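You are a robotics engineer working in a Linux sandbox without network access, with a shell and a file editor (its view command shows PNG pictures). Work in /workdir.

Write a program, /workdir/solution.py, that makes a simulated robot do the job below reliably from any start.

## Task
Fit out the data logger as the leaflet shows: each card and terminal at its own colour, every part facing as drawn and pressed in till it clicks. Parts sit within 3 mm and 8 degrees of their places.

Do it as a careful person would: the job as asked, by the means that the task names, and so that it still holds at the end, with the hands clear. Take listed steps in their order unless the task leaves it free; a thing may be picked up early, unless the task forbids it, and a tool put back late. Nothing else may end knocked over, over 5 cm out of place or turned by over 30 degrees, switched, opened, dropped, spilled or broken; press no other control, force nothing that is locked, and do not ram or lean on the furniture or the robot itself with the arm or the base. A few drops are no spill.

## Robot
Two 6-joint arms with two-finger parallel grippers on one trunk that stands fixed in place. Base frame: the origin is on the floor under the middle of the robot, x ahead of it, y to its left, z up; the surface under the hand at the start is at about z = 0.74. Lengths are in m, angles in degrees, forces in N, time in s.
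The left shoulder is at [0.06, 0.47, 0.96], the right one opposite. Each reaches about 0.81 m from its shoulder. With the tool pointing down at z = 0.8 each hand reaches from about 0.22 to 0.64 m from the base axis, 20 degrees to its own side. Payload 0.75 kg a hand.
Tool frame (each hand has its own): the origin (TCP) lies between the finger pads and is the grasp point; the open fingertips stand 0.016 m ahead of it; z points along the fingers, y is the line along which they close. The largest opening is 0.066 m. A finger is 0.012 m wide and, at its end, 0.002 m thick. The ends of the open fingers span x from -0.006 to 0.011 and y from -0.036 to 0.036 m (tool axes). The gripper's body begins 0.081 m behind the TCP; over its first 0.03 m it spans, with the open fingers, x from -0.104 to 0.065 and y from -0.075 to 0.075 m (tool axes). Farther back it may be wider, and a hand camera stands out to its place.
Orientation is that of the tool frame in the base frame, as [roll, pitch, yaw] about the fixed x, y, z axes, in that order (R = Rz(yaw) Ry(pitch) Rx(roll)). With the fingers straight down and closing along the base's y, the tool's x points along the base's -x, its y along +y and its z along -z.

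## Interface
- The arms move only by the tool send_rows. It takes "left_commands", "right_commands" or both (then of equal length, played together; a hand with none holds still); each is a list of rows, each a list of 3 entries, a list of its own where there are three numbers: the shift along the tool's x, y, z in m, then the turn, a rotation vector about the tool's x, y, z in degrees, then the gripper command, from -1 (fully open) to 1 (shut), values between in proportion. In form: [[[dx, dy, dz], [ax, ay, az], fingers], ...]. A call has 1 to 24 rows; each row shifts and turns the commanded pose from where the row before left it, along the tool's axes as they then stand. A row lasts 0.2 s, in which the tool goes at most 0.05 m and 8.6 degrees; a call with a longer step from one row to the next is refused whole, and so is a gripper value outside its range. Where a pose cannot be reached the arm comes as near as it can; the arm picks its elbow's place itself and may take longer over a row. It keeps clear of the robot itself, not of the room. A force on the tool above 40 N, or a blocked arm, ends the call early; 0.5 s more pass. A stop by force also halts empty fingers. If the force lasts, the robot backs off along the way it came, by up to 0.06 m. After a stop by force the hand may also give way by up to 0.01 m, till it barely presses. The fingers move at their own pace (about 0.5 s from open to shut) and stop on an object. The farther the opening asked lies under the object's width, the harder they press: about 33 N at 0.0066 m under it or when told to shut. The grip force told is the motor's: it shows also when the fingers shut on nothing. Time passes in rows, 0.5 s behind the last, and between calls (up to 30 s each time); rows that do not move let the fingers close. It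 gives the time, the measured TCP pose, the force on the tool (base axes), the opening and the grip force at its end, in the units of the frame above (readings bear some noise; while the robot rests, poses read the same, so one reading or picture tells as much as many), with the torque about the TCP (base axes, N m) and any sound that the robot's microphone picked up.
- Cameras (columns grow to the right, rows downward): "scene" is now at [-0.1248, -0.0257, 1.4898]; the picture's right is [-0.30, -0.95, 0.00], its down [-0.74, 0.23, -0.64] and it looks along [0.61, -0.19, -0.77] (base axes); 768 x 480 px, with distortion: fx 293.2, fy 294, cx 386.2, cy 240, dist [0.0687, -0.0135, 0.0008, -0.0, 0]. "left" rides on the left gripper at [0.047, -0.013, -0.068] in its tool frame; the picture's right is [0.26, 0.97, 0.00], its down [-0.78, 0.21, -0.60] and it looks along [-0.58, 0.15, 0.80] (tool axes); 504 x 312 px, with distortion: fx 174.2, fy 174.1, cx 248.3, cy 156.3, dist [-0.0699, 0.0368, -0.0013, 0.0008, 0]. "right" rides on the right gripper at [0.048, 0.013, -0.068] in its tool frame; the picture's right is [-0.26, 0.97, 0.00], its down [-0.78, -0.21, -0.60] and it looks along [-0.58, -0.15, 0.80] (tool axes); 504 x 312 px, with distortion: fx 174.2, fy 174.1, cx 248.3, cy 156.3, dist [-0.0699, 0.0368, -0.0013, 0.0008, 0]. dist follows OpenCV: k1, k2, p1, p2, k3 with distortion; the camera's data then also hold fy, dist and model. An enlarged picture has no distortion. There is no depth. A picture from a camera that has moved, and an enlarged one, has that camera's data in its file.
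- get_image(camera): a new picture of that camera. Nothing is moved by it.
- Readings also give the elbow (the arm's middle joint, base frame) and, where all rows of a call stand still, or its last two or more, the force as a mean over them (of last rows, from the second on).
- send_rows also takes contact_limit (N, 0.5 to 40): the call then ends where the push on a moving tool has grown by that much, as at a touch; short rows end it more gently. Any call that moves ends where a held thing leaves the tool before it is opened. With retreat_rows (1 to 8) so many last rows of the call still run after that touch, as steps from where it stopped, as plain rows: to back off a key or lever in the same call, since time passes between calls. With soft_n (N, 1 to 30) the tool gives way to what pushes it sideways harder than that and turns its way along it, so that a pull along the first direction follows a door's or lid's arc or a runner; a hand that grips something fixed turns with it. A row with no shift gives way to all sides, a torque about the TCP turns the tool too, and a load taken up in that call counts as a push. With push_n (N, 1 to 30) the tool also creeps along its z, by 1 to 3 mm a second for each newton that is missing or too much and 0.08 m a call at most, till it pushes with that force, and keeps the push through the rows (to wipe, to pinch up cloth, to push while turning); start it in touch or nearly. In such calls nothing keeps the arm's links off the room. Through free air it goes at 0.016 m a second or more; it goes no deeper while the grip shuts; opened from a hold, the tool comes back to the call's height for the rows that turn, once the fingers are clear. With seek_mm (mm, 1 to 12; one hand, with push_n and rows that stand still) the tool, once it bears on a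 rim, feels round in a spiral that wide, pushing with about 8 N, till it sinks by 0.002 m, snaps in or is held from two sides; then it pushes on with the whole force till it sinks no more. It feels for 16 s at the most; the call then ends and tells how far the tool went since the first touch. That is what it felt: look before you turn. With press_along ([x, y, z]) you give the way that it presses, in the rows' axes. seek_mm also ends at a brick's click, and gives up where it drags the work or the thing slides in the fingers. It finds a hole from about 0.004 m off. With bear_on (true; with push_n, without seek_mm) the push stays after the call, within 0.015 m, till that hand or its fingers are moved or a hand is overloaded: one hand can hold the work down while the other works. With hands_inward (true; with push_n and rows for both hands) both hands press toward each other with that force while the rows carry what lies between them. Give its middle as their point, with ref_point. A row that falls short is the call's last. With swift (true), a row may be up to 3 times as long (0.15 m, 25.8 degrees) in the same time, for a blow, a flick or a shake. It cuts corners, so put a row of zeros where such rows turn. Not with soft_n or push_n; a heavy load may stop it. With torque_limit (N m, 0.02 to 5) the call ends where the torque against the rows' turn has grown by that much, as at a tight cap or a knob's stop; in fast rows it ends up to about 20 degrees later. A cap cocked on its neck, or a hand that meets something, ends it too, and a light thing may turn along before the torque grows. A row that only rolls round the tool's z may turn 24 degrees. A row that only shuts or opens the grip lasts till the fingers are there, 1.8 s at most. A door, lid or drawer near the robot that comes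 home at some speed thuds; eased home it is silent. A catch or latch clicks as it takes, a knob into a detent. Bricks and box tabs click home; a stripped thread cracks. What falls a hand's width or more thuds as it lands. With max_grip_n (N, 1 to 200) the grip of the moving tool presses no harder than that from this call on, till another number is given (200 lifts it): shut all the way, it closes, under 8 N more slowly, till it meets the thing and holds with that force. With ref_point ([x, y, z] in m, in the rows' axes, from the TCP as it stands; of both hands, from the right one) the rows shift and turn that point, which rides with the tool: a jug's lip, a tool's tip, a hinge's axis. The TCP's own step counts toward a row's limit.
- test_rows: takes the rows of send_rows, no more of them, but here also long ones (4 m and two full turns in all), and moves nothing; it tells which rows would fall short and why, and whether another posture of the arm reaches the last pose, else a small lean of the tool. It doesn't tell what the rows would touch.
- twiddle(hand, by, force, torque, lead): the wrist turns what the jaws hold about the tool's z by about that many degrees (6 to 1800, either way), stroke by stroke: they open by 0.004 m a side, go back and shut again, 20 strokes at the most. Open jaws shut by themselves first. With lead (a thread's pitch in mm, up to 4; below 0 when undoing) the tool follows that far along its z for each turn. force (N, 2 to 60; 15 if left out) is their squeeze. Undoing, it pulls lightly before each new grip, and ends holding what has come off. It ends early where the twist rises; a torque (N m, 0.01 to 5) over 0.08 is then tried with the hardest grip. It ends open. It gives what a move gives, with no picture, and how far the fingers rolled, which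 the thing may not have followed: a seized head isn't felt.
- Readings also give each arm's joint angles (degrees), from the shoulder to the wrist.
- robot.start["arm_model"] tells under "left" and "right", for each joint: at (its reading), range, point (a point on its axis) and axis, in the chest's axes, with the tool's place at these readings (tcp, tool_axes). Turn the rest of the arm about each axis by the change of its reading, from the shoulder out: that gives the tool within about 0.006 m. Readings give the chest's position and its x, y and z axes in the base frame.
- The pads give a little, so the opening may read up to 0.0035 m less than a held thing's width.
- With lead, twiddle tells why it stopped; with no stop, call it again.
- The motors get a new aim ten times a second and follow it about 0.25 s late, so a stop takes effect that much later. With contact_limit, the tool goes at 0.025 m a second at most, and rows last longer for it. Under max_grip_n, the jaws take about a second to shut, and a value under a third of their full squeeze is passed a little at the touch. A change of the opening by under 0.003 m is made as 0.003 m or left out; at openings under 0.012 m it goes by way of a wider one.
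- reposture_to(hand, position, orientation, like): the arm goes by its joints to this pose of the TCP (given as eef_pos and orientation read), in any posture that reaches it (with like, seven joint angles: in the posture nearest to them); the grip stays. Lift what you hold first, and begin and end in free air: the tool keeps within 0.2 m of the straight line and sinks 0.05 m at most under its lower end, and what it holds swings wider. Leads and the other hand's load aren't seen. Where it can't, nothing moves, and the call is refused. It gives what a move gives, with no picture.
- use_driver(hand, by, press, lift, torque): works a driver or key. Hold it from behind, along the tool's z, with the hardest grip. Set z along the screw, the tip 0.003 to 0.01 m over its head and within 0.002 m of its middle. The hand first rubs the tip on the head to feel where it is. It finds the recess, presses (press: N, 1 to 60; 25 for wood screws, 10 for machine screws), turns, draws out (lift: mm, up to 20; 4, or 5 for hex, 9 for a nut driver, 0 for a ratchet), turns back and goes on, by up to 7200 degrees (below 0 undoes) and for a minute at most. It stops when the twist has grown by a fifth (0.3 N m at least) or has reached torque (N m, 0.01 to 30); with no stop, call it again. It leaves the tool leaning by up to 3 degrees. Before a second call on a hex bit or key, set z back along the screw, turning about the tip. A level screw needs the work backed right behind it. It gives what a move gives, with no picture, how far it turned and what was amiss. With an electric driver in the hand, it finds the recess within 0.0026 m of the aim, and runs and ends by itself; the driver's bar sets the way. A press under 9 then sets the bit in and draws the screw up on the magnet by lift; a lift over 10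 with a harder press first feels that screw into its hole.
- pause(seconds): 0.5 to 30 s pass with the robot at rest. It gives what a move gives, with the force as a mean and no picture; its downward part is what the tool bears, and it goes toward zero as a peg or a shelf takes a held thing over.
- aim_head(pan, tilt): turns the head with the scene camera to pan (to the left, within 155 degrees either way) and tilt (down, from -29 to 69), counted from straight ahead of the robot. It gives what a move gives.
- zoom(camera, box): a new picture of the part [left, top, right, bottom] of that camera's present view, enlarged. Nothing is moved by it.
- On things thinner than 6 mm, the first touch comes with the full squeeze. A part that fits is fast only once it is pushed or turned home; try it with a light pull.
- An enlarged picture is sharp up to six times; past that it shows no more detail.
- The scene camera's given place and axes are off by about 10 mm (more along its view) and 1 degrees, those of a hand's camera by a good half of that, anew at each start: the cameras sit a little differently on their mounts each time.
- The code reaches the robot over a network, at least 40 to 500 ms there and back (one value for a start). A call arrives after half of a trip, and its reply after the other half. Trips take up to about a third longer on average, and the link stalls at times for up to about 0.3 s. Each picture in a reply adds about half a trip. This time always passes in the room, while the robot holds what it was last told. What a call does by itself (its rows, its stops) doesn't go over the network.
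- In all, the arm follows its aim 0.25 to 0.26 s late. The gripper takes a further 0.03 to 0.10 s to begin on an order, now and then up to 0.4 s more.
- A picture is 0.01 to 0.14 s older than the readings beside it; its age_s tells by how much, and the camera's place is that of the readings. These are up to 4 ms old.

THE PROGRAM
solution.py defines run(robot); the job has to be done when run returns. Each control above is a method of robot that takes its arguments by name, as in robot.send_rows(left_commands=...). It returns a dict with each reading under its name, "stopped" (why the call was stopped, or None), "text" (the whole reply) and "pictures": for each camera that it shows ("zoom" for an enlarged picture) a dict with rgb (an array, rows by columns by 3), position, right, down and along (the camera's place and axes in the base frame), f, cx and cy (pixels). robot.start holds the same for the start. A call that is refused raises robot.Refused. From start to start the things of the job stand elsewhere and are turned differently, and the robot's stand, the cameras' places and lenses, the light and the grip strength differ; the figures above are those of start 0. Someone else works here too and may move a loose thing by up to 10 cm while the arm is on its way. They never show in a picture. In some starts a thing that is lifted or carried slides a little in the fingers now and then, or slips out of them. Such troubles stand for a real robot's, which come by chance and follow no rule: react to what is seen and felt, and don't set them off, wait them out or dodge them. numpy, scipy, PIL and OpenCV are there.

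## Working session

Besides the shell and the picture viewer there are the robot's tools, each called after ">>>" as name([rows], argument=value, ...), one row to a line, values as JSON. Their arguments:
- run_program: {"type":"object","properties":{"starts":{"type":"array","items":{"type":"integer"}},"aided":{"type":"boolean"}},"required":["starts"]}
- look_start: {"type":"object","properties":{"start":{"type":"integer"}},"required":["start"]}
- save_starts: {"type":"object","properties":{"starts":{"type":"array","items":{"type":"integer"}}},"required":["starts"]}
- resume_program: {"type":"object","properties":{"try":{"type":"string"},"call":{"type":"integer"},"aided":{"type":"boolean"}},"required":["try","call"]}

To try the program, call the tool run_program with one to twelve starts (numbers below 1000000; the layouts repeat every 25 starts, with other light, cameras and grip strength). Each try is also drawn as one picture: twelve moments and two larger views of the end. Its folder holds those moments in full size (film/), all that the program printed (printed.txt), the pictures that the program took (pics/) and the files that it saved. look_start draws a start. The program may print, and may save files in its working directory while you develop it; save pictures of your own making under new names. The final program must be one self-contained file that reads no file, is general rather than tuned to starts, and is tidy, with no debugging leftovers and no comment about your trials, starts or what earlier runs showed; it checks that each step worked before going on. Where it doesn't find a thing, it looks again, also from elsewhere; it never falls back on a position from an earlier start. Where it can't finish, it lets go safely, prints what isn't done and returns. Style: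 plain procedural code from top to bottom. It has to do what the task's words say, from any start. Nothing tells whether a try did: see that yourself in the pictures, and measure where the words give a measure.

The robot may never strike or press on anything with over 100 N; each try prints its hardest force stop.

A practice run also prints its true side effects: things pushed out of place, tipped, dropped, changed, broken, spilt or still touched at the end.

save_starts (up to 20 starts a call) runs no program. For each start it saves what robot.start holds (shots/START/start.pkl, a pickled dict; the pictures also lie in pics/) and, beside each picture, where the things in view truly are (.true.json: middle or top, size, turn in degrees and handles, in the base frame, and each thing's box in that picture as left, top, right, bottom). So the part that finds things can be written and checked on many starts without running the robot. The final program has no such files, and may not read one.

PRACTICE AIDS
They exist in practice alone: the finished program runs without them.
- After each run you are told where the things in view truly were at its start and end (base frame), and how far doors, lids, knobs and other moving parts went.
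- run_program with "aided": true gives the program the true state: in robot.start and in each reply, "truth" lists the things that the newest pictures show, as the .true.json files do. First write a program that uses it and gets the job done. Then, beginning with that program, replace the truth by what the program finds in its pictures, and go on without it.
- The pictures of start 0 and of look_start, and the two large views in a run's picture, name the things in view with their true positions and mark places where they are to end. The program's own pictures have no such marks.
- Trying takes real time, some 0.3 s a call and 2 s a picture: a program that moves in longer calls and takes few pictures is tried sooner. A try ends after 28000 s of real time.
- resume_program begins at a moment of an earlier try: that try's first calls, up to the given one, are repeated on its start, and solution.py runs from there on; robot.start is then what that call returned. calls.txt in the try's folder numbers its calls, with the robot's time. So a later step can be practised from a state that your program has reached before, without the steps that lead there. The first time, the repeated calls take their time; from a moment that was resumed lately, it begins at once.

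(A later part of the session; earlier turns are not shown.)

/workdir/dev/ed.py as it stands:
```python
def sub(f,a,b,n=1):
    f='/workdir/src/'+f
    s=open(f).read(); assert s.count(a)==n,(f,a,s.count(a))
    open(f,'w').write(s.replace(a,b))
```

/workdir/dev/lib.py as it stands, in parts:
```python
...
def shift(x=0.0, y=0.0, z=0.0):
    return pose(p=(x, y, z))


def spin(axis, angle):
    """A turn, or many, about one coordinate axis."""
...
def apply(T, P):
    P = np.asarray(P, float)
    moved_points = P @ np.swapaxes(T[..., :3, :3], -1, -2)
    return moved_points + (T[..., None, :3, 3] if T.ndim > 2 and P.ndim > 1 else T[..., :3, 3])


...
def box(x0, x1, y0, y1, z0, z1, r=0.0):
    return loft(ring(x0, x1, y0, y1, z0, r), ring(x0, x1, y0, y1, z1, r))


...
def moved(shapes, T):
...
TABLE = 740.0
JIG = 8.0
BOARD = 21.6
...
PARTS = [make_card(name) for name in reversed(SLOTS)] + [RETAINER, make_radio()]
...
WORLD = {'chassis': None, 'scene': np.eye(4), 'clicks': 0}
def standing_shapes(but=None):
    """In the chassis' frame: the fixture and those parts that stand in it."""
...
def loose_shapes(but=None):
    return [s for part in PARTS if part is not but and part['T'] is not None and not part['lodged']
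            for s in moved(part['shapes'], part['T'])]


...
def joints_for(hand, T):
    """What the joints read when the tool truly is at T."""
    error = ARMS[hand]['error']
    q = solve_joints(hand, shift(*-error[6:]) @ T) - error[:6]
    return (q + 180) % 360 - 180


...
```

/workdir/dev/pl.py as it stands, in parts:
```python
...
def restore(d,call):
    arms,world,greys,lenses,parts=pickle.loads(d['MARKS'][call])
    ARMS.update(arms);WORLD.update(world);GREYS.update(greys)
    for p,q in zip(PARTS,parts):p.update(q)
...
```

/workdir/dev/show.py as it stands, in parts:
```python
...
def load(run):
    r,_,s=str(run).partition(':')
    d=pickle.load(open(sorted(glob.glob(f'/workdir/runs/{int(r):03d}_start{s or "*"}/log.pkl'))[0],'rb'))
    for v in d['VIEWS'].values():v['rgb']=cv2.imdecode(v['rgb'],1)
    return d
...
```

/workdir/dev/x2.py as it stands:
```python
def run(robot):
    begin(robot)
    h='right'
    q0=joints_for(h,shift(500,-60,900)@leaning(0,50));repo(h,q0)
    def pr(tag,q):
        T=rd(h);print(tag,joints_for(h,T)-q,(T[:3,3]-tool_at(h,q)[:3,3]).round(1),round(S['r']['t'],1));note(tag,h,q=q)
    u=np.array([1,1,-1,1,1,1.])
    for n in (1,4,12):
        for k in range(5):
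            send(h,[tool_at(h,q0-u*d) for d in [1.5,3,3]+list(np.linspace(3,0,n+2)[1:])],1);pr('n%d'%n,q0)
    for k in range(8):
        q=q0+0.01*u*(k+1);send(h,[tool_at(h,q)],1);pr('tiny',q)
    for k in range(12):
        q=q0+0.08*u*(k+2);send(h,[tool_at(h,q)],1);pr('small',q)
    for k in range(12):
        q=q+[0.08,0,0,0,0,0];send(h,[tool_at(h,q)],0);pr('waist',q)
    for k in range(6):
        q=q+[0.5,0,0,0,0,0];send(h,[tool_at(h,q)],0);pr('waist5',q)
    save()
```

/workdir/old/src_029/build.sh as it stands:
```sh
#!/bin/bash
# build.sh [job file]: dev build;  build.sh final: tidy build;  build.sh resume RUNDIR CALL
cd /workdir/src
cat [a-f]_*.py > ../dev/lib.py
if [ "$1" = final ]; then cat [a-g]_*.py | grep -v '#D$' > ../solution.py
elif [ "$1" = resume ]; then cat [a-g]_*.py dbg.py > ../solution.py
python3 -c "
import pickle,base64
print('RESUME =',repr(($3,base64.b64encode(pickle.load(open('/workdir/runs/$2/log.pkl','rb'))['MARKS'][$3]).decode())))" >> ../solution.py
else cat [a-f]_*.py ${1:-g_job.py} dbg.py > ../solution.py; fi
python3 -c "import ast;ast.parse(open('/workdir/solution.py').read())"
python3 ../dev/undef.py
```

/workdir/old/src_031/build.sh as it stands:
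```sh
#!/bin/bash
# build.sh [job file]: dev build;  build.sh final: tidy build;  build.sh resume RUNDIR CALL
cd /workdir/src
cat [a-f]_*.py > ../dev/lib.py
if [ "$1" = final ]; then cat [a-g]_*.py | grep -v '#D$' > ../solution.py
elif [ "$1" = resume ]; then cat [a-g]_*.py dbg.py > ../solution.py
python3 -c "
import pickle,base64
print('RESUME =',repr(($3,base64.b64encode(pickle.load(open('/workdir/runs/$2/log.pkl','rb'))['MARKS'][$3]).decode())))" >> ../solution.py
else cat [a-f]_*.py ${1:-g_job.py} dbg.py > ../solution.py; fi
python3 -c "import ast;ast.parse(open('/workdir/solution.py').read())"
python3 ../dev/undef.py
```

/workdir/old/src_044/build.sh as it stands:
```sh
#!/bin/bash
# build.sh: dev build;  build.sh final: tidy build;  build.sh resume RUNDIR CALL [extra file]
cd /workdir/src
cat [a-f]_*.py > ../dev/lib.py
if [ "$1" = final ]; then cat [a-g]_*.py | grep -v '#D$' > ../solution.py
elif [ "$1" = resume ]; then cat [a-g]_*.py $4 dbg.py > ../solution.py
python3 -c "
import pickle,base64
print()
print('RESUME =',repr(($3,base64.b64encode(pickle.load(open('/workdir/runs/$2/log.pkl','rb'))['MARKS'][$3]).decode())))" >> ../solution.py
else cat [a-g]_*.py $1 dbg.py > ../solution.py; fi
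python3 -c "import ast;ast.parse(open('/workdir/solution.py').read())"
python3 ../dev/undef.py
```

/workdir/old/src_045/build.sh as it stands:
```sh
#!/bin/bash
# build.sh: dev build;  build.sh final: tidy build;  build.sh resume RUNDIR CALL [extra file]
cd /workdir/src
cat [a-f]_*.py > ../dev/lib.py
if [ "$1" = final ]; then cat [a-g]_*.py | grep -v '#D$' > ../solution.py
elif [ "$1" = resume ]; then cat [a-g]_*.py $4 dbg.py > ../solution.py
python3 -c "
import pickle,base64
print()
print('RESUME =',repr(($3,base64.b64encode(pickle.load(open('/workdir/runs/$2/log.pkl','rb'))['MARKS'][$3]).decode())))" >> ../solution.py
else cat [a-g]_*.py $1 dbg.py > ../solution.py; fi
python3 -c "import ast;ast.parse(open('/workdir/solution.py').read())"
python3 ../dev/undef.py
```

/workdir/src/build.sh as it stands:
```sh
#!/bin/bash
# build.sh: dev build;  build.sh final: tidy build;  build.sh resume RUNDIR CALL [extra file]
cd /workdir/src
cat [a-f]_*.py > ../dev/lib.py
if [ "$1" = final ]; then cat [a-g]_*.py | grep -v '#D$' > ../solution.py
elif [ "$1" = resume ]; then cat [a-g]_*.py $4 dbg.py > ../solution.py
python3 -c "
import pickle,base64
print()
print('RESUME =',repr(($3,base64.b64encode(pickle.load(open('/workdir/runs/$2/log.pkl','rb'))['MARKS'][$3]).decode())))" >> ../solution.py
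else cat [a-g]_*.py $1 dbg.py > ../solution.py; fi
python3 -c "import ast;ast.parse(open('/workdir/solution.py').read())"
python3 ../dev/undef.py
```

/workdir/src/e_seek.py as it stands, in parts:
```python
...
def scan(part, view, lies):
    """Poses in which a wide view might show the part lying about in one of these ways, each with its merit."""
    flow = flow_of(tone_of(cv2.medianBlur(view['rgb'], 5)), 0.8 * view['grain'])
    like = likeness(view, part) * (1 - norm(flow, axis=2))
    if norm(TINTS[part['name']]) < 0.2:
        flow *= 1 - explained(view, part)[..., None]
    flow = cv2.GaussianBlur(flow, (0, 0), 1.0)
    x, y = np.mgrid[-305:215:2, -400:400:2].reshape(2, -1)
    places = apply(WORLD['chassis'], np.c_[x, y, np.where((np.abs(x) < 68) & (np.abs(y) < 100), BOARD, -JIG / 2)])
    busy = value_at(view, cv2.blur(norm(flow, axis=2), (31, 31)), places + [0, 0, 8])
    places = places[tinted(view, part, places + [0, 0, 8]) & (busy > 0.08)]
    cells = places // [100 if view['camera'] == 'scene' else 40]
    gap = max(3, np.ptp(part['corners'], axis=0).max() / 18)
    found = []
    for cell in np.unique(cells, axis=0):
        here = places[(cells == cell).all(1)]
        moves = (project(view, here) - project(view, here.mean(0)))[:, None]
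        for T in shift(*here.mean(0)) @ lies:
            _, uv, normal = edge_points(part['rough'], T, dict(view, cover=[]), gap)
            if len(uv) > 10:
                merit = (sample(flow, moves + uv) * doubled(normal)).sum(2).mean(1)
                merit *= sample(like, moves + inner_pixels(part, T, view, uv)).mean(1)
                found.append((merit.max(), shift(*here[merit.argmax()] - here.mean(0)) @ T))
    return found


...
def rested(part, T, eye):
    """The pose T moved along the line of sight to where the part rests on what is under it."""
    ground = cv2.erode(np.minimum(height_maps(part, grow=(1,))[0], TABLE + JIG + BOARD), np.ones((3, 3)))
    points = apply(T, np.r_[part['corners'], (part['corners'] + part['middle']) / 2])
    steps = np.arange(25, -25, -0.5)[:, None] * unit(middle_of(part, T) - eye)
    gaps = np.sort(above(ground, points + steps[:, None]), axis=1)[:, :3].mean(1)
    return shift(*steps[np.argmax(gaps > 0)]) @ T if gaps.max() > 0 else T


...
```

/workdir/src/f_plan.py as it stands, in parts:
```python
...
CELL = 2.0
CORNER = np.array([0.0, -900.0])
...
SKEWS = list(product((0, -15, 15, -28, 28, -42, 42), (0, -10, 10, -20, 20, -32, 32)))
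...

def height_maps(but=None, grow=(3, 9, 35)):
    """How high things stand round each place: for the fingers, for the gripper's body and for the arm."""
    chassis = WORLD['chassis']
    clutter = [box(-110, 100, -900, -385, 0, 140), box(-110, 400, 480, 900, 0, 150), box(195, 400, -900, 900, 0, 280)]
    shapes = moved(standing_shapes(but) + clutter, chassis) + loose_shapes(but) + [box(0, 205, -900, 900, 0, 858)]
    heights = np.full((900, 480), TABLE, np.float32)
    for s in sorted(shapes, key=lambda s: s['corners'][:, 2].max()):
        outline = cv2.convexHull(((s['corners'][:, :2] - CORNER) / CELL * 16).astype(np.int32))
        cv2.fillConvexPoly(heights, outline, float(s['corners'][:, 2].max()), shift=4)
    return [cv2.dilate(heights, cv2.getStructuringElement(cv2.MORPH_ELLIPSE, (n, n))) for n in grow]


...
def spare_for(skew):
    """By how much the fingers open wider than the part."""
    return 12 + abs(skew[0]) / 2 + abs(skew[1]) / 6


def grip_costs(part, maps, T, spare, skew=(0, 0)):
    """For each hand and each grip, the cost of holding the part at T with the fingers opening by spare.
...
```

View /workdir/v/s.png

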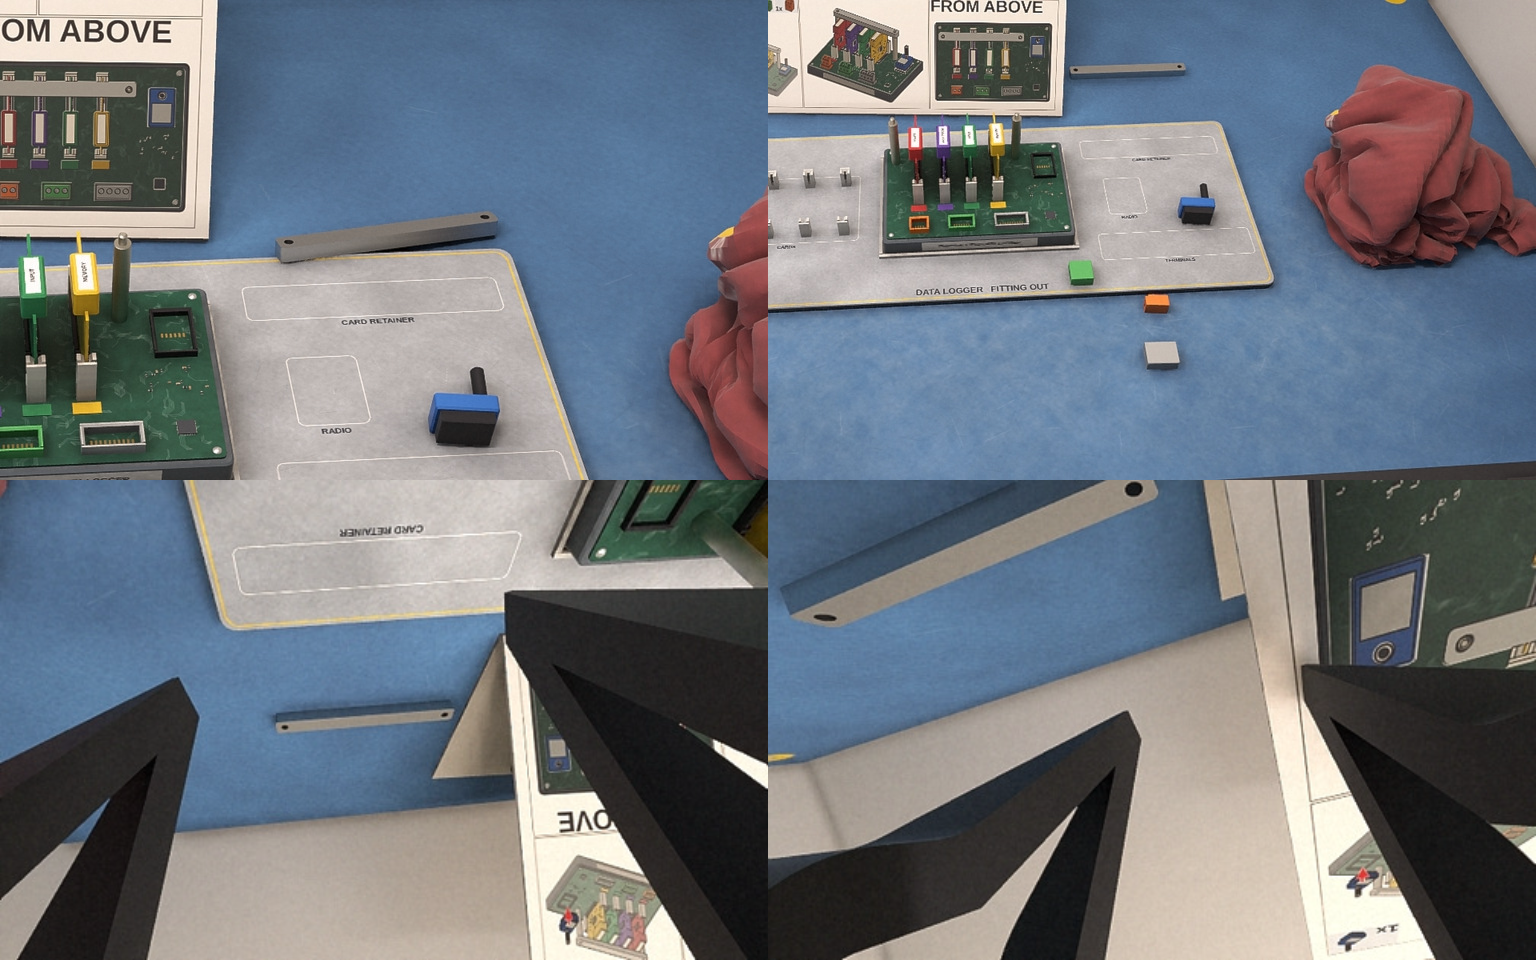

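```bash
cd /workdir/src; PYTHONPATH=../dev python3 - <<'EOF'
from ed import sub
sub('f_plan.py', '''def height_maps(but=None, grow=(3, 9, 35)):
    """How high things stand round each place: for the fingers, for the gripper's body and for the arm."""
    chassis = WORLD['chassis']
    clutter = [box(-110, 100, -900, -385, 0, 140), box(-110, 400, 480, 900, 0, 150), box(195, 400, -900, 900, 0, 280)]
    shapes = moved(standing_shapes(but) + clutter, chassis) + loose_shapes(but) + [box(0, 205, -900, 900, 0, 858)]
    heights = np.full((900, 480), TABLE, np.float32)
    for s in sorted(shapes, key=lambda s: s['corners'][:, 2].max()):
        outline = cv2.convexHull(((s['corners'][:, :2] - CORNER) / CELL * 16).astype(np.int32))
        cv2.fillConvexPoly(heights, outline, float(s['corners'][:, 2].max()), shift=4)
    return [cv2.dilate(heights, cv2.getStructuringElement(cv2.MORPH_ELLIPSE, (n, n))) for n in grow]
''', '''def clutter():
    """The robot's own front, and where other things may stand: beside the jig and behind it, save where a part lies."""
    chassis = WORLD['chassis']
    x, y, _ = apply(inv(chassis), np.concatenate([s['corners'] for s in loose_shapes()] + [chassis[None, :3, 3]])).T
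    right, leaflet = y[np.abs(x) < 115].min(initial=-360) - 25, min(y[x > 165].max(initial=-900) + 10, -100)
    zones = [box(-110, 100, -900, right, 0, 140), box(-110, 400, 480, 900, 0, 150), box(195, 400, leaflet, 900, 0, 280)]
    return moved(zones, chassis) + [box(0, 205, -900, 900, 0, 858)]


def height_map(but, extra):
    """How high the known things and the extra shapes stand at each place."""
    shapes = moved(standing_shapes(but), WORLD['chassis']) + loose_shapes(but) + extra
    heights = np.full((900, 480), TABLE, np.float32)
    for s in sorted(shapes, key=lambda s: s['corners'][:, 2].max()):
        outline = cv2.convexHull(((s['corners'][:, :2] - CORNER) / CELL * 16).astype(np.int32))
        cv2.fillConvexPoly(heights, outline, float(s['corners'][:, 2].max()), shift=4)
    return heights


def height_maps(but=None):
    """How high things stand round each place: for the fingers, for the gripper's body and for the arm."""
    heights = height_map(but, clutter())
    return [cv2.dilate(heights, cv2.getStructuringElement(cv2.MORPH_ELLIPSE, (n, n))) for n in (3, 9, 35)]
''')
sub('e_seek.py', "np.minimum(height_maps(part, grow=(1,))[0], TABLE + JIG + BOARD)", "np.minimum(height_map(part, []), TABLE + JIG + BOARD)")
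sub('e_seek.py', "np.mgrid[-305:215:2, -400:400:2]", "np.mgrid[-305:235:2, -430:400:2]")
EOF
grep -n "grow" *.py; ./build.sh; cd ../dev; cat > cov.py <<'EOF'
from pl import *
import io,contextlib
d=load('047:55');restore(d,510);C=WORLD['chassis'];R=PARTS[4];Ra=PARTS[5]
def quiet(f,*a):
    b=io.StringIO()
    with contextlib.redirect_stdout(b): r=f(*a)
    return r,b.getvalue()
rng=np.random.default_rng(int(sys.argv[2]) if len(sys.argv)>2 else 0)
if sys.argv[1]=='bar':
    cases=[(752,-250,0)]+[(rng.uniform(690,765),rng.uniform(-400,-220),rng.uniform(0,180)) for _ in range(14)]
    for x,y,a in cases:
        R['T']=shift(x,y,740)@spin(2,a);out=f'{x:.0f} {y:.0f} {a:.0f}: '
        for _ in range(4):
            s,txt=quiet(plan_drag,R)
            if s is None: break
            out+=f'drag {s[0].round()} {s[1].round()} lean {np.degrees(np.arccos(-s[4][2,2])):.0f} q {joints_for(s[3],shift(*s[0])@s[4]).round()[1:3]}; ';R['T']=s[2]
        r,txt=quiet(plan,R,[]);print(out,txt.split('\n')[0],flush=True)
else:
    R['T']=C@R['homes'][0];R['lodged']=True
    for x in (690,715,740,765):
      for y in (-190,-270,-360):
        out=''
        for k in (0,0,1,3):
            Ra['T']=shift(x,y,740)@spin(2,rng.uniform(0,360))@Ra['rests'][k]
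            maps=height_maps(Ra)
            out+=' %5.1f'%min(grip_costs(Ra,maps,Ra['T'],spare_for(s),s).min() for s in SKEWS)
        print(x,y,out,flush=True)
EOF
(python3 cov.py bar > /tmp/bar.txt 2>&1 & python3 cov.py radio > /tmp/radio.txt 2>&1; wait); cat /tmp/bar.txt /tmp/radio.txt
```

```text
unused globals ['make_card', 'make_terminal']
752 -250 0: drag [ 752. -316.  750.] [-80.  -0.   0.] lean 50 q [63. 56.];    plan card retainer 13.5 1.4 (0, 0) [330.  60. 740.]
738 -351 7: drag [ 729. -286.  750.] [-67.  43.   0.] lean 40 q [63. 51.];    plan card retainer 17.6 5.9 (0, -20) [330. -60. 740.]
691 -254 164:    plan card retainer 15.6 3.7 (0, -10) [330.  60. 740.]
735 -269 98:    plan card retainer 10.5 2.0 (0, 0) home
760 -253 0: drag [ 761. -319.  750.] [-80.  -1.   0.] lean 60 q [64. 60.];    plan card retainer 14.0 1.6 (0, 0) [330.  60. 740.]
754 -394 131:    plan card retainer inf inf (0, 0) home
703 -245 97:    plan card retainer 12.5 0.7 (0, 0) [330.  60. 740.]
712 -324 5: drag [ 707. -258.  750.] [-50.  -4.   0.] lean 40 q [60. 56.];    plan card retainer 16.7 5.4 (0, 20) [330. -60. 740.]
699 -279 116:    plan card retainer 12.3 0.6 (0, 0) [330.  60. 740.]
736 -331 179: drag [ 737. -265.  750.] [-79.  15.   0.] lean 50 q [63. 55.];    plan card retainer 17.4 5.6 (0, -20) [330. -60. 740.]
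764 -277 117:    plan card retainer 8.3 3.0 (0, 0) home
742 -330 24: drag [ 714. -270.  750.] [-46. -21.   0.] lean 40 q [60. 55.];    plan card retainer 9.5 4.2 (0, 0) home
744 -305 56:    plan card retainer 17.4 4.6 (0, 10) [330.  60. 740.]
726 -240 168: drag [ 713. -304.  750.] [-50.   2.   0.] lean 30 q [63. 47.];    plan card retainer 13.3 1.2 (0, 0) [330.  60. 740.]
717 -297 58:    plan card retainer 8.7 3.4 (0, 0) home
690 -190    1.2   0.9   1.2   0.9
690 -270    0.6   1.9   1.1   1.0
690 -360    3.0   0.8   5.7   2.9
715 -190    2.5   1.9   3.1   3.4
715 -270    1.0   1.3   1.3   3.7
715 -360    3.4   3.3   1.0   2.8
740 -190    4.0   4.3  13.6   3.6
740 -270    3.5   3.5   3.1   5.4
740 -360    9.3   3.2   2.1  60.4
765 -190    6.2   inf   inf   inf
765 -270    3.9   4.6   inf  19.5
765 -360    9.5   5.5   inf   inf
```

```bash
cd /workdir/src; cat x2.py; ./build.sh resume 047_start55 510 x2.py
```

```text
def run(robot):
    wake(robot)
    note_reply(robot.pause(seconds=0.5))
    fit_part(robot, RETAINER)
unused globals ['make_card', 'make_terminal']
```

>>> resume_program(try="047_start55", call=510)

```text
start 55: the program ran to its end; ended at 1332 s after 366 calls; force stops 0; side effects: none; picture: runs/048_start55/film.png
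truly, at the start (base frame, m): power card middle [0.543, 0.137, 0.785], turned -90.0 degrees; processor card middle [0.543, 0.217, 0.785], turned -90.0 degrees; input card middle [0.543, 0.097, 0.785], turned -90.0 degrees; memory card middle [0.543, 0.177, 0.785], turned -90.0 degrees; card retainer middle [0.666, -0.269, 0.75], turned 100.0 degrees; radio module middle [0.52, -0.282, 0.76], turned 178.0 degrees; two way terminal middle [0.398, -0.217, 0.747], turned -39.0 degrees; three way terminal middle [0.436, -0.146, 0.754], turned 179.0 degrees; four way terminal middle [0.34, -0.211, 0.746], turned 88.0 degrees; logger chassis middle [0.543, -0.045, 0.793], turned -90.0 degrees; red work t-shirt middle [0.527, -0.512, 0.784], its own corners (two of the hem, then the upper outer ends) [[0.433, -0.52, 0.743], [0.537, -0.494, 0.742], [0.446, -0.637, 0.752], [0.459, -0.453, 0.741]], the middle of its top edge [0.636, -0.544, 0.744], 12% lying open; logger assembly jig middle [0.535, -0.045, 0.755], turned -90.0 degrees; yellow bench cloth middle [0.738, 0.645, 0.764], its own corners [[0.802, 0.673, 0.742], [0.807, 0.585, 0.761], [0.679, 0.571, 0.754], [0.803, 0.756, 0.741]], 17% lying open
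truly, at the end (base frame, m): power card middle [0.562, 0.016, 0.807], turned -91.0 degrees; processor card middle [0.562, -0.012, 0.807], turned -91.0 degrees; input card middle [0.561, -0.04, 0.807], turned -90.0 degrees; memory card middle [0.561, -0.068, 0.807], turned -90.0 degrees; card retainer middle [0.715, -0.255, 0.747], turned 94.0 degrees; radio module middle [0.518, -0.282, 0.76], turned 178.0 degrees; two way terminal middle [0.398, -0.217, 0.747], turned -39.0 degrees; three way terminal middle [0.434, -0.146, 0.754], turned 179.0 degrees; four way terminal middle [0.34, -0.211, 0.746], turned 88.0 degrees; red work t-shirt middle [0.527, -0.512, 0.784], its own corners (two of the hem, then the upper outer ends) [[0.433, -0.52, 0.743], [0.537, -0.494, 0.742], [0.446, -0.637, 0.752], [0.459, -0.453, 0.741]], the middle of its top edge [0.636, -0.544, 0.744], 12% lying open
                                                                                                                                                                                                                                                                                                                                                                                                                                                                                                                                                                                                                                                                                                                                                                                                                                                                                                                                                                                                                                                                                                                                                                                                                                                                                                                                                                                                                                                                                                                                                     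                                                                                                                                                                                                                                                                                                                                                                                                                                                                                                                                                                                                                                                                                                                                                                                                                                                                                                     .
cpu 272 pictures 68 calls 876 not done ['card retainer', 'radio module', 'two way terminal', 'three way terminal', 'four way terminal']
```

```bash
cd /workdir; cut -c1-150 runs/048_start55/printed.txt | grep -vE 'twins|^ *\.?$|travel' | head -130
```

```text
-- call 511 cpu 1
 [0] [1]  scores card retainer [0.01]
  scores card retainer [0.76 0.76 0.5  0.5  0.52 0.49 0.39 0.5  0.29]
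  found card retainer 0.77 [ 745.6 -238.1  745.3] [ 0. -0.  0.] False inf
  drag? cost inf
  drag 2.2 [ 746. -304.  750.] [-103.  -38.    0.] [ 0.74 -0.2  -0.64]
 [25]  seen [-1.3 -2.2 -2.6 -0.7 -0.1  0.2] [0.83] 0.76
    sink [ 3.4 26. ] [ 1.6  3.  26. ] [ 0.1 -0.2 -0. ] [1.5 0.2 2. ] [-0.2 -0.3 -0.3  0.  -0.3 -0.1]
    sink [ 1.6 17.3] [ 0.3  1.6 17.3] [-0.1  0.2  0. ] [-4.3 -1.2  2.2] [-0.3 -0.6 -0.4  0.3 -0.  -0.3]
    sink [ 1.4 13.1] [ 0.3 -1.3 13.1] [ 0.2  0.4 -0.1] [-2.3 -0.7  2.3] [-0.1 -0.3 -0.6 -0.1  0.  -0. ]
    sink [2.2 2.9] [-1.3 -1.7  2.9] [ 0.   1.1 -0. ] [-8.5 -3.9  3. ] [ 0.1 -0.6 -0.3 -1.1 -0.4  1. ]
    sink [1.9 3. ] [ 0.4 -1.9  3. ] [ 0.2  0.3 -0.3] [-4.3 -2.4  4. ] [ 0.1 -0.7 -0.2 -0.5 -0.5  0.1]
    sink [0.8 1.4] [-0.1 -0.8  1.4] [-0.1  0.2 -0.2] [-5.5 -2.4  3.3] [ 0.1 -0.8 -0.2 -0.3 -0.6 -0. ]
    sink [1.5 1.3] [1.  1.2 1.3] [ 0.1 -0.   0.3] [ 0.1 -0.1  2. ] [ 0.1 -0.8 -0.1 -0.4 -0.2  0.2]
    sink [1.1 1.2] [0.9 0.7 1.2] [-0.   0.   0.2] [-0.3 -0.2  1.2] [ 0.1 -0.8 -0.  -0.3  0.1  0.3]
    sink [ 0.8 -1.6] [-0.6 -0.5 -1.6] [-0.2  0.2  0. ] [2.8 0.5 0.1] [ 0.1 -0.8 -0.5  0.3  0.3 -0.3]
    sink [ 1.3 13.3] [-1.2 -0.5 13.3] [-0.1  0.2 -0.1] [-5.1 -2.4  1.4] [ 0.1 -0.4 -0.9  0.2  0.1 -0.3]
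    sink [ 0.7 11.3] [-0.7 -0.1 11.3] [ 0.   0.2 -0. ] [-9.2 -4.2  2.5] [ 0.  -0.4 -0.9 -0.   0.  -0.1]
    sink [ 0.3 10.6] [ 0.2  0.2 10.6] [ 0.   0.1 -0. ] [-7.9 -2.9  3.2] [ 0.  -0.3 -0.7 -0.3 -0.2  0.1]
    sink [ 0.5 10.2] [ 0.5  0.1 10.2] [-0.1  0.  -0.1] [-6.5 -3.4  4.6] [-0.  -0.2 -0.5 -0.3 -0.5  0.2]
    tow 20.0 [-18.6  -2.6  -8. ] [5.  2.1 1.8]
    tow 30.0 [-26.6  -5.1  -7.7] [10.   4.2 -0.2]
    tow 40.0 [-36.1  -8.3  -7.7] [9.9 3.1 0.2]
    tow 50.0 [-45.9 -11.6  -7.8] [9.  2.8 0. ]
    tow 60.0 [-55.  -15.1  -8.1] [8.8 4.  0.8]
    tow 70.0 [-63.9 -18.3  -7.7] [8.1 4.2 0.2]
    tow 80.0 [-73.3 -22.   -7.7] [8.  3.5 0. ]
    tow 90.0 [-82.3 -25.   -7.2] [ 5.6  1.4 -0.7]
    tow 100.0 [-89.5 -29.1  -4.1] [14.   4.1 -1.4]
    tow 110.0 [-100.2  -37.5   -7.4] [ 6.7  0.6 -0.2]
  glid 30 [ 1.3  0.  32.4] [ 0.1 -0.3 -0.1] 90.0
-- call 551 cpu 30
 [26] [27]  scores card retainer [0.02]
  scores card retainer [0.76 0.77 0.52 0.45 0.4  0.54 0.39 0.47 0.32]
  found card retainer 0.78 [ 745.9 -238.2  745.8] [   0.    1. -179.] False inf
  drag? cost inf
  drag 2.4 [ 747. -304.  750.] [-80.  -1.   0.] [ 0.77  0.   -0.64]
 [51]  seen [-1.2 -1.4 -3.1 -1.1 -0.1  0.2] [0.82] 0.77
    sink [ 1.8 22.7] [ 0.4  1.8 22.7] [0.1 0.1 0.1] [-2.4 -1.5  2.1] [-0.2 -0.4 -0.6 -0.2 -0.1  0.2]
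    sink [ 0.7 17. ] [ 0.7 -0.1 17. ] [0.1 0.1 0.2] [-2.3 -1.4  2.2] [-0.1 -0.4 -0.6 -0.1 -0.1  0.1]
    sink [ 0.4 11.6] [ 0.3 -0.2 11.6] [0.2 0.1 0.2] [-2.3 -1.   3.6] [-0.1 -0.3 -0.8  0.6  0.2 -0.6]
    sink [1.3 2.1] [-1.3 -0.4  2.1] [0.2 0.6 0.2] [-6.8 -1.8  3.5] [ 0.  -0.5 -1.   0.3  0.3 -0.4]
    sink [0.4 2.4] [0.2 0.3 2.4] [0.3 0.5 0.2] [-7.4 -1.5  3.8] [ 0.1 -0.5 -0.6 -0.8  0.2  0.6]
    sink [0.3 0.9] [ 0.1 -0.3  0.9] [0.1 0.6 0.2] [-7.6 -2.6  3.3] [ 0.1 -0.5 -0.5 -1.3 -0.1  1.1]
    sink [0.4 0.4] [ 0.1 -0.4  0.4] [0.1 0.6 0.1] [-6.1 -3.   3.8] [ 0.1 -0.5 -0.5 -1.4 -0.2  1.3]
    sink [ 0.9 13.3] [-0.6 -0.7 13.3] [0.  0.8 0.1] [-5.8 -2.8  2.9] [ 0.  -0.5 -0.4 -1.8 -0.6  1.6]
    sink [ 2.5 15. ] [ 2.3  1.1 15. ] [ 0.2 -0.2  0.5] [-0.4  0.5  2.3] [-0.1 -0.4 -0.3 -0.4 -0.   0.4]
    sink [ 1.7 12.9] [ 1.5 -0.8 12.9] [ 0.  -0.1 -0.1] [-1.6 -0.3  2. ] [ 0.1 -0.4 -0.3  0.7  0.  -0.8]
    sink [1.5 8.6] [ 0.2 -1.5  8.6] [-0.1  0.3 -0.2] [-3.8 -0.4  3.3] [ 0.1 -0.5 -0.3  0.7 -0.1 -0.8]
    sink [0.6 8.5] [ 0.6 -0.3  8.5] [ 0.1  0.1 -0. ] [-0.7  0.   4. ] [ 0.1 -0.3 -0.3  0.5 -0.3 -0.7]
    sink [0.8 8.1] [ 0.8 -0.1  8.1] [-0.1  0.1  0.4] [-5.  -2.1  5.5] [ 0.1 -0.1 -0.4  0.3 -0.2 -0. ]
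    tow 20.0 [-19.2   0.1  -7.2] [3.8 0.7 3.1]
    tow 30.0 [-28.1  -1.6  -6.9] [8.9 2.2 0.8]
    tow 40.0 [-37.8  -3.5  -6.6] [8.4 1.6 0. ]
    tow 50.0 [-46.7  -4.4  -6.5] [ 8.5  1.  -0.5]
    tow 60.0 [-55.6  -5.4  -6.4] [7.7 1.1 0.3]
    tow 70.0 [-66.1  -6.   -6.3] [8.9 0.3 0.5]
    tow 80.0 [-76.4  -6.6  -6.1] [8.4 0.  0.6]
  glid 30 [ 1.8 -1.  31.4] [-0.2 -0.1 -0.3] 85.0
-- call 588 cpu 61
 [52] [53]  scores card retainer [0.03]
  scores card retainer [0.47 0.05 0.14 0.69 0.31 0.23 0.47 0.41 0.49]
  found card retainer 0.69 [ 736.8 -238.3  747.6] [  2. -90.   1.] False inf
  drag? cost inf
  drag 20.7 [ 738. -283.  754.] [-20.  -1.   0.] [ 0.71  0.   -0.71]
 [77]  seen [-2.2 -1.4 -1.3 -0.1 -0.3 -0.3] [0.89] 0.59
    sink [ 2.4 24.6] [ 2.1  1.2 24.6] [ 0.3  0.1 -0.2] [1.5 0.1 1.6] [-0.1 -0.2 -0.7 -0.3  0.2  0. ]
    sink [ 0.5 16.2] [ 0.4  0.1 16.2] [-0.1  0.6 -0.2] [-4.1 -1.5  1.7] [-0.1 -0.4 -0.7 -0.1  0.2 -0.1]
    sink [1.3 7.7] [-1.2 -0.6  7.7] [-0.3  1.  -0.1] [-3.7 -1.   2. ] [-0.1 -0.5 -0.8 -0.2 -0.   0.1]
    sink [0.8 3.2] [-0.7 -0.3  3.2] [-0.3  0.8 -0. ] [-6.5 -1.4  3.6] [-0.2 -0.4 -0.6 -0.1 -0.6  0. ]
    sink [1.3 1.3] [1.1 0.7 1.3] [0.1 0.4 0.1] [-3.  -1.6  1.8] [-0.2 -0.6 -0.3 -0.4 -0.4  0.3]
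    sink [1.5 1.2] [1.4 0.4 1.2] [0.  0.2 0.1] [-4.  -1.6  2.9] [-0.  -0.6 -0.3 -0.1  0.2  0.1]
    sink [ 2.  -0.4] [ 0.  -2.  -0.4] [-0.2  0.7 -0.5] [-2.4 -1.5  1.1] [ 0.1 -0.6 -0.5 -0.1 -0.  -0.1]
    sink [ 1.3 -0.1] [ 0.8 -1.  -0.1] [-0.1  0.3 -0.3] [2.9 0.9 0.7] [ 0.1 -0.6 -0.5  0.3  0.2 -0.5]
    sink [ 1.3 -0.3] [ 0.8 -1.  -0.3] [-0.1  0.3 -0.3] [1.7 0.1 0.9] [ 0.2 -0.6 -0.5  0.4  0.4 -0.6]
    sink [ 1.  -1.5] [-0.4 -0.9 -1.5] [-0.4  0.8  0. ] [-1.  -0.6  0.8] [ 0.3 -0.6 -0.5 -0.3  0.2  0.4]
    sink [ 0.4 14.9] [ 0.3 -0.3 14.9] [-0.2  0.2 -0.2] [ 0.3 -0.4  2.7] [ 0.1 -0.3 -0.7  0.7  0.  -0.7]
    sink [ 0.4 13.6] [ 0.4  0.  13.6] [-0.2  0.2 -0.1] [-0.8 -1.1  2.9] [ 0.1 -0.3 -0.6  0.6 -0.1 -0.6]
    sink [ 0.1 11. ] [ 0.1 -0.1 11. ] [-0.2  0.3 -0.2] [-1.4 -0.9  2.3] [ 0.  -0.3 -0.5  0.7 -0.4 -0.8]
    sink [1.4 9.4] [0.3 1.3 9.4] [0.  0.1 0.1] [-3.7  0.3  2.9] [-0.  -0.3 -0.5  0.6 -0.1 -0.6]
    sink [1.5 9.2] [0.7 1.4 9.2] [0.  0.  0.1] [-4.8 -1.6  5.5] [-0.1 -0.1 -0.5  0.6 -0.1 -0.6]
    tow 20.0 [-21.4  -1.1  -9. ] [2.2 1.2 0.8]
  glid 30 [ 0.7 -0.7 30.1] [-0.1  0.1 -0.2] 64.0
-- call 622 cpu 89
 [78] [79]  scores card retainer [0.78]
  found card retainer 0.78 [ 727.1 -238.8  745.4] [   0.    0. -177.] False inf
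  drag? cost inf
  drag 2.3 [ 730. -305.  750.] [-74. -31.   0.] [ 0.64  0.   -0.77]
 [81]  seen [-2.8 -1.9 -3.1  0.4  0.1  0.2] [0.91] 0.61
    sink [ 2.3 26.1] [ 1.7  1.6 26.1] [-0.1  0.2 -0.2] [-3.2 -0.9  1.4] [-0.1 -0.4 -0.7  0.5  0.3 -0.7]
    sink [ 1.  18.9] [-0.4  0.9 18.9] [-0.3  0.9 -0.2] [-3.  -1.3  2.6] [-0.2 -0.4 -0.7  0.5  0.  -0.6]
    sink [ 0.5 14.1] [-0.1  0.5 14.1] [-0.2  0.9 -0.2] [-1.3  0.2  1.1] [-0.2 -0.3 -0.6  0.2 -0.2 -0.4]
    sink [1.  5.9] [-1.  -0.1  5.9] [-0.1  1.2 -0.1] [-5.5 -1.2  2.8] [-0.2 -0.5 -0.5 -0.1 -0.4 -0.2]
    sink [0.8 0.4] [-0.8  0.3  0.4] [0. 1. 0.] [-5.5 -1.6  2.4] [-0.2 -0.5 -0.6 -0.3 -0.4  0. ]
    sink [ 0.9 -0.1] [-0.2 -0.8 -0.1] [-0.3  0.8 -0. ] [-4.4 -1.2  2.4] [-0.1 -0.5 -0.6  0.  -0.5 -0.1]
    sink [0.8 0.1] [ 0.4 -0.7  0.1] [-0.2  0.6 -0. ] [-5.2 -1.7  2.1] [-0.  -0.5 -0.6  0.2 -0.4 -0.2]
    sink [ 1.1 15.3] [ 1.  -0.3 15.3] [-0.1  0.3 -0.1] [-1.8 -0.6  3. ] [-0.1 -0.4 -0.6  0.6 -0.2 -0.7]
    sink [ 0.9 11.6] [ 0.6 -0.6 11.6] [-0.1  0.4 -0. ] [-3.4 -1.5  2.3] [ 0.  -0.5 -0.7  0.5 -0.  -0.5]
    sink [ 0.7 10.5] [ 0.7 -0.3 10.5] [-0.1  0.3 -0. ] [-1.6 -0.8  3.2] [ 0.  -0.4 -0.7  0.6  0.  -0.6]
    sink [1.1 9.4] [ 1.1 -0.2  9.4] [ 0.   0.1 -0.1] [-0.7 -0.2  3.6] [ 0.  -0.3 -0.7  0.7  0.2 -0.8]
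    sink [1.4 8.3] [0.6 1.2 8.3] [0.2 0.2 0.4] [0.4 0.4 2.7] [ 0.1 -0.1 -0.7 -0.1  0.3  0.3]
    sink [1.6 8.1] [1.  1.2 8.1] [0.2 0.1 0.1] [-8.9 -2.4  6.4] [-0.1  0.  -0.6  0.1  0.2 -0.1]
    tow 20.0 [-13.3  -3.8   2.2] [7.8 3.2 7.3]
    tow 30.0 [-26.7  -7.6  -7.2] [7.2 3.1 0.2]
    tow 40.0 [-35.9 -10.5  -7.1] [11.   3.6  1.3]
    tow 50.0 [-45.  -13.9  -7. ] [9.1 3.7 0.7]
    tow 60.0 [-54.8 -17.7  -7. ] [7.9 3.5 0.6]
    tow 70.0 [-62.8 -21.2  -7.2] [8.5 3.6 0. ]
    tow 80.0 [-70.2 -24.6  -6.1] [17.   5.5 -4. ]
    tow 90.0 [-77.7 -28.7  -3. ] [12.1  4.  -0.9]
  glid 30 [ 2.5 -0.4 31.5] [-0.1 -0.1 -0.2] 87.0
-- call 657 cpu 92
 [82] [83]  scores card retainer [0.04]
  scores card retainer [0.77 0.52 0.75 0.5  0.37 0.46 0.48]
  found card retainer 0.78 [ 723.1 -239.9  745.8] [   0.    1. -177.] False inf
  drag? cost inf
  drag 2.0 [ 726. -306.  750.] [-74. -31.   0.] [ 0.74 -0.2  -0.64]
 [103]  seen [-0.5 -1.5 -1.1 -0.7 -0.2  0.1] [0.82] 0.76
    sink [ 1.3 22.7] [ 0.5  1.2 22.7] [ 0.1 -0.1  0. ] [-2.9 -0.2  2. ] [-0.2 -0.3 -0.7  0.3 -0.  -0.4]
    sink [ 0.9 15.4] [-0.6 -0.6 15.4] [ 0.1  0.5 -0.1] [-5.1 -1.4  2.9] [-0.1 -0.4 -0.5 -0.7 -0.3  0.4]
    sink [1.2 8.9] [0.7 0.9 8.9] [0.3 0.3 0.2] [-1.9 -0.8  2.1] [ 0.  -0.6 -0.3 -0.5  0.   0.3]
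    sink [0.2 4.4] [ 0.  -0.2  4.4] [-0.1  0.4  0.2] [-2.1 -1.4  2. ] [-0.1 -0.4 -0.3 -0.7 -0.3  0.6]
    sink [0.7 0.3] [-0.5 -0.5  0.3] [-0.   0.4  0.1] [-2.6 -1.4  3.1] [-0.  -0.3 -0.5 -0.5 -0.3  0.4]
    sink [ 0.7 -2. ] [-0.4 -0.6 -2. ] [-0.2  0.5  0.1] [-7.8 -2.6  2.2] [-0.  -0.6 -0.2 -0.9 -0.6  1.1]
    sink [ 1.3 11.1] [-0.6 -1.1 11.1] [-0.2  0.4 -0. ] [-6.9 -2.2  3.4] [-0.1 -0.6 -0.3 -0.8 -0.7  0.9]
    sink [1.5 9.7] [0.2 1.5 9.7] [0.5 0.1 0.3] [-3.2 -1.7  2.7] [ 0.  -0.4 -0.5 -0.8 -0.1  0.7]
    sink [1.3 8.3] [0.5 1.2 8.3] [0.5 0.2 0.3] [-6.9 -3.4  5.1] [ 0.1 -0.3 -0.5 -1.2  0.3  1. ]
    sink [1.4 8.1] [1.4 0.3 8.1] [ 0.3 -0.3 -0.2] [-0.5 -0.3  1.9] [-0.  -0.3 -0.3 -0.4  0.  -0. ]
    sink [1.4 7.9] [1.4 0.2 7.9] [ 0.1 -0.4 -0.2] [-2.8 -2.4  4.5] [ 0.  -0.1 -0.4 -0.1  0.  -0.3]
    sink [1.6 7.7] [1.6 0.2 7.7] [-0.2 -0.3  0. ] [-5.7 -0.4  5.6] [ 0.  -0.  -0.2 -0.1 -0.  -0. ]
```

```bash
cd /workdir; ls; ls src dev; wc -l src/*.py; cat src/build.sh
```

```text
dev
old
pics
runs
shots
solution.py
src
start0
v
dev:
base0.py
br.sh
c1.py
c2.py
c3.py
cov.py
cs.py
dist.py
dv.py
e1.py
e2.py
e3.py
e4.py
e5.py
e6.py
ed.py
ex.py
ex2.py
ex3.py
ex4.py
ex5.py
f0.pkl
f1.py
f2.py
f3.py
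fc.py
fz.py
g0.pkl
geo.py
groups.pkl
hp.py
hs.py
hs2.py
jf.py
js.py
kin.py
kin0.py
lay.py
ld.py
lib.py
lib0.py
lib_old.py
m1.py
m2.py
m3.py
m4.pkl
m4.py
m5.py
m6.py
mk.sh
mt.py
mt2.py
ov.py
p1.py
p2.py
p3.py
p4.py
pk.py
pl.py
pl2.py
pl3.py
pr.sh
q1.py
q2.py
q3.py
qs.py
r1.py
r3.py
r4.py
rp.py
rp2.py
rs.py
s1.py
s2.py
s2_0.pkl
s2_1.pkl
s3.py
sheet.py
show.py
st.py
tri0.py
undef.py
x1.py
x2.py
x3.py
x4.py
x5.py
x6.py
x7.py
xb.py
z.py

src:
a_shapes.py
b_things.py
build.sh
c_vision.py
d_arms.py
dbg.py
e_see.py
e_seek.py
f_plan.py
g_job.py
t0.py
t1.py
t2.py
t3.py
t4.py
x1.py
x2.py
x3.py
   153 src/a_shapes.py
   138 src/b_things.py
   199 src/c_vision.py
   310 src/d_arms.py
    68 src/dbg.py
   188 src/e_see.py
   227 src/e_seek.py
   291 src/f_plan.py
   372 src/g_job.py
    18 src/t0.py
    59 src/t1.py
    55 src/t2.py
    40 src/t3.py
    51 src/t4.py
    49 src/x1.py
     6 src/x2.py
    19 src/x3.py
  2243 total
#!/bin/bash
# build.sh: dev build;  build.sh final: tidy build;  build.sh resume RUNDIR CALL [extra file]
cd /workdir/src
cat [a-f]_*.py > ../dev/lib.py
if [ "$1" = final ]; then cat [a-g]_*.py | grep -v '#D$' > ../solution.py
elif [ "$1" = resume ]; then cat [a-g]_*.py $4 dbg.py > ../solution.py
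python3 -c "
import pickle,base64
print()
print('RESUME =',repr(($3,base64.b64encode(pickle.load(open('/workdir/runs/$2/log.pkl','rb'))['MARKS'][$3]).decode())))" >> ../solution.py
else cat [a-g]_*.py $1 dbg.py > ../solution.py; fi
python3 -c "import ast;ast.parse(open('/workdir/solution.py').read())"
python3 ../dev/undef.py
```

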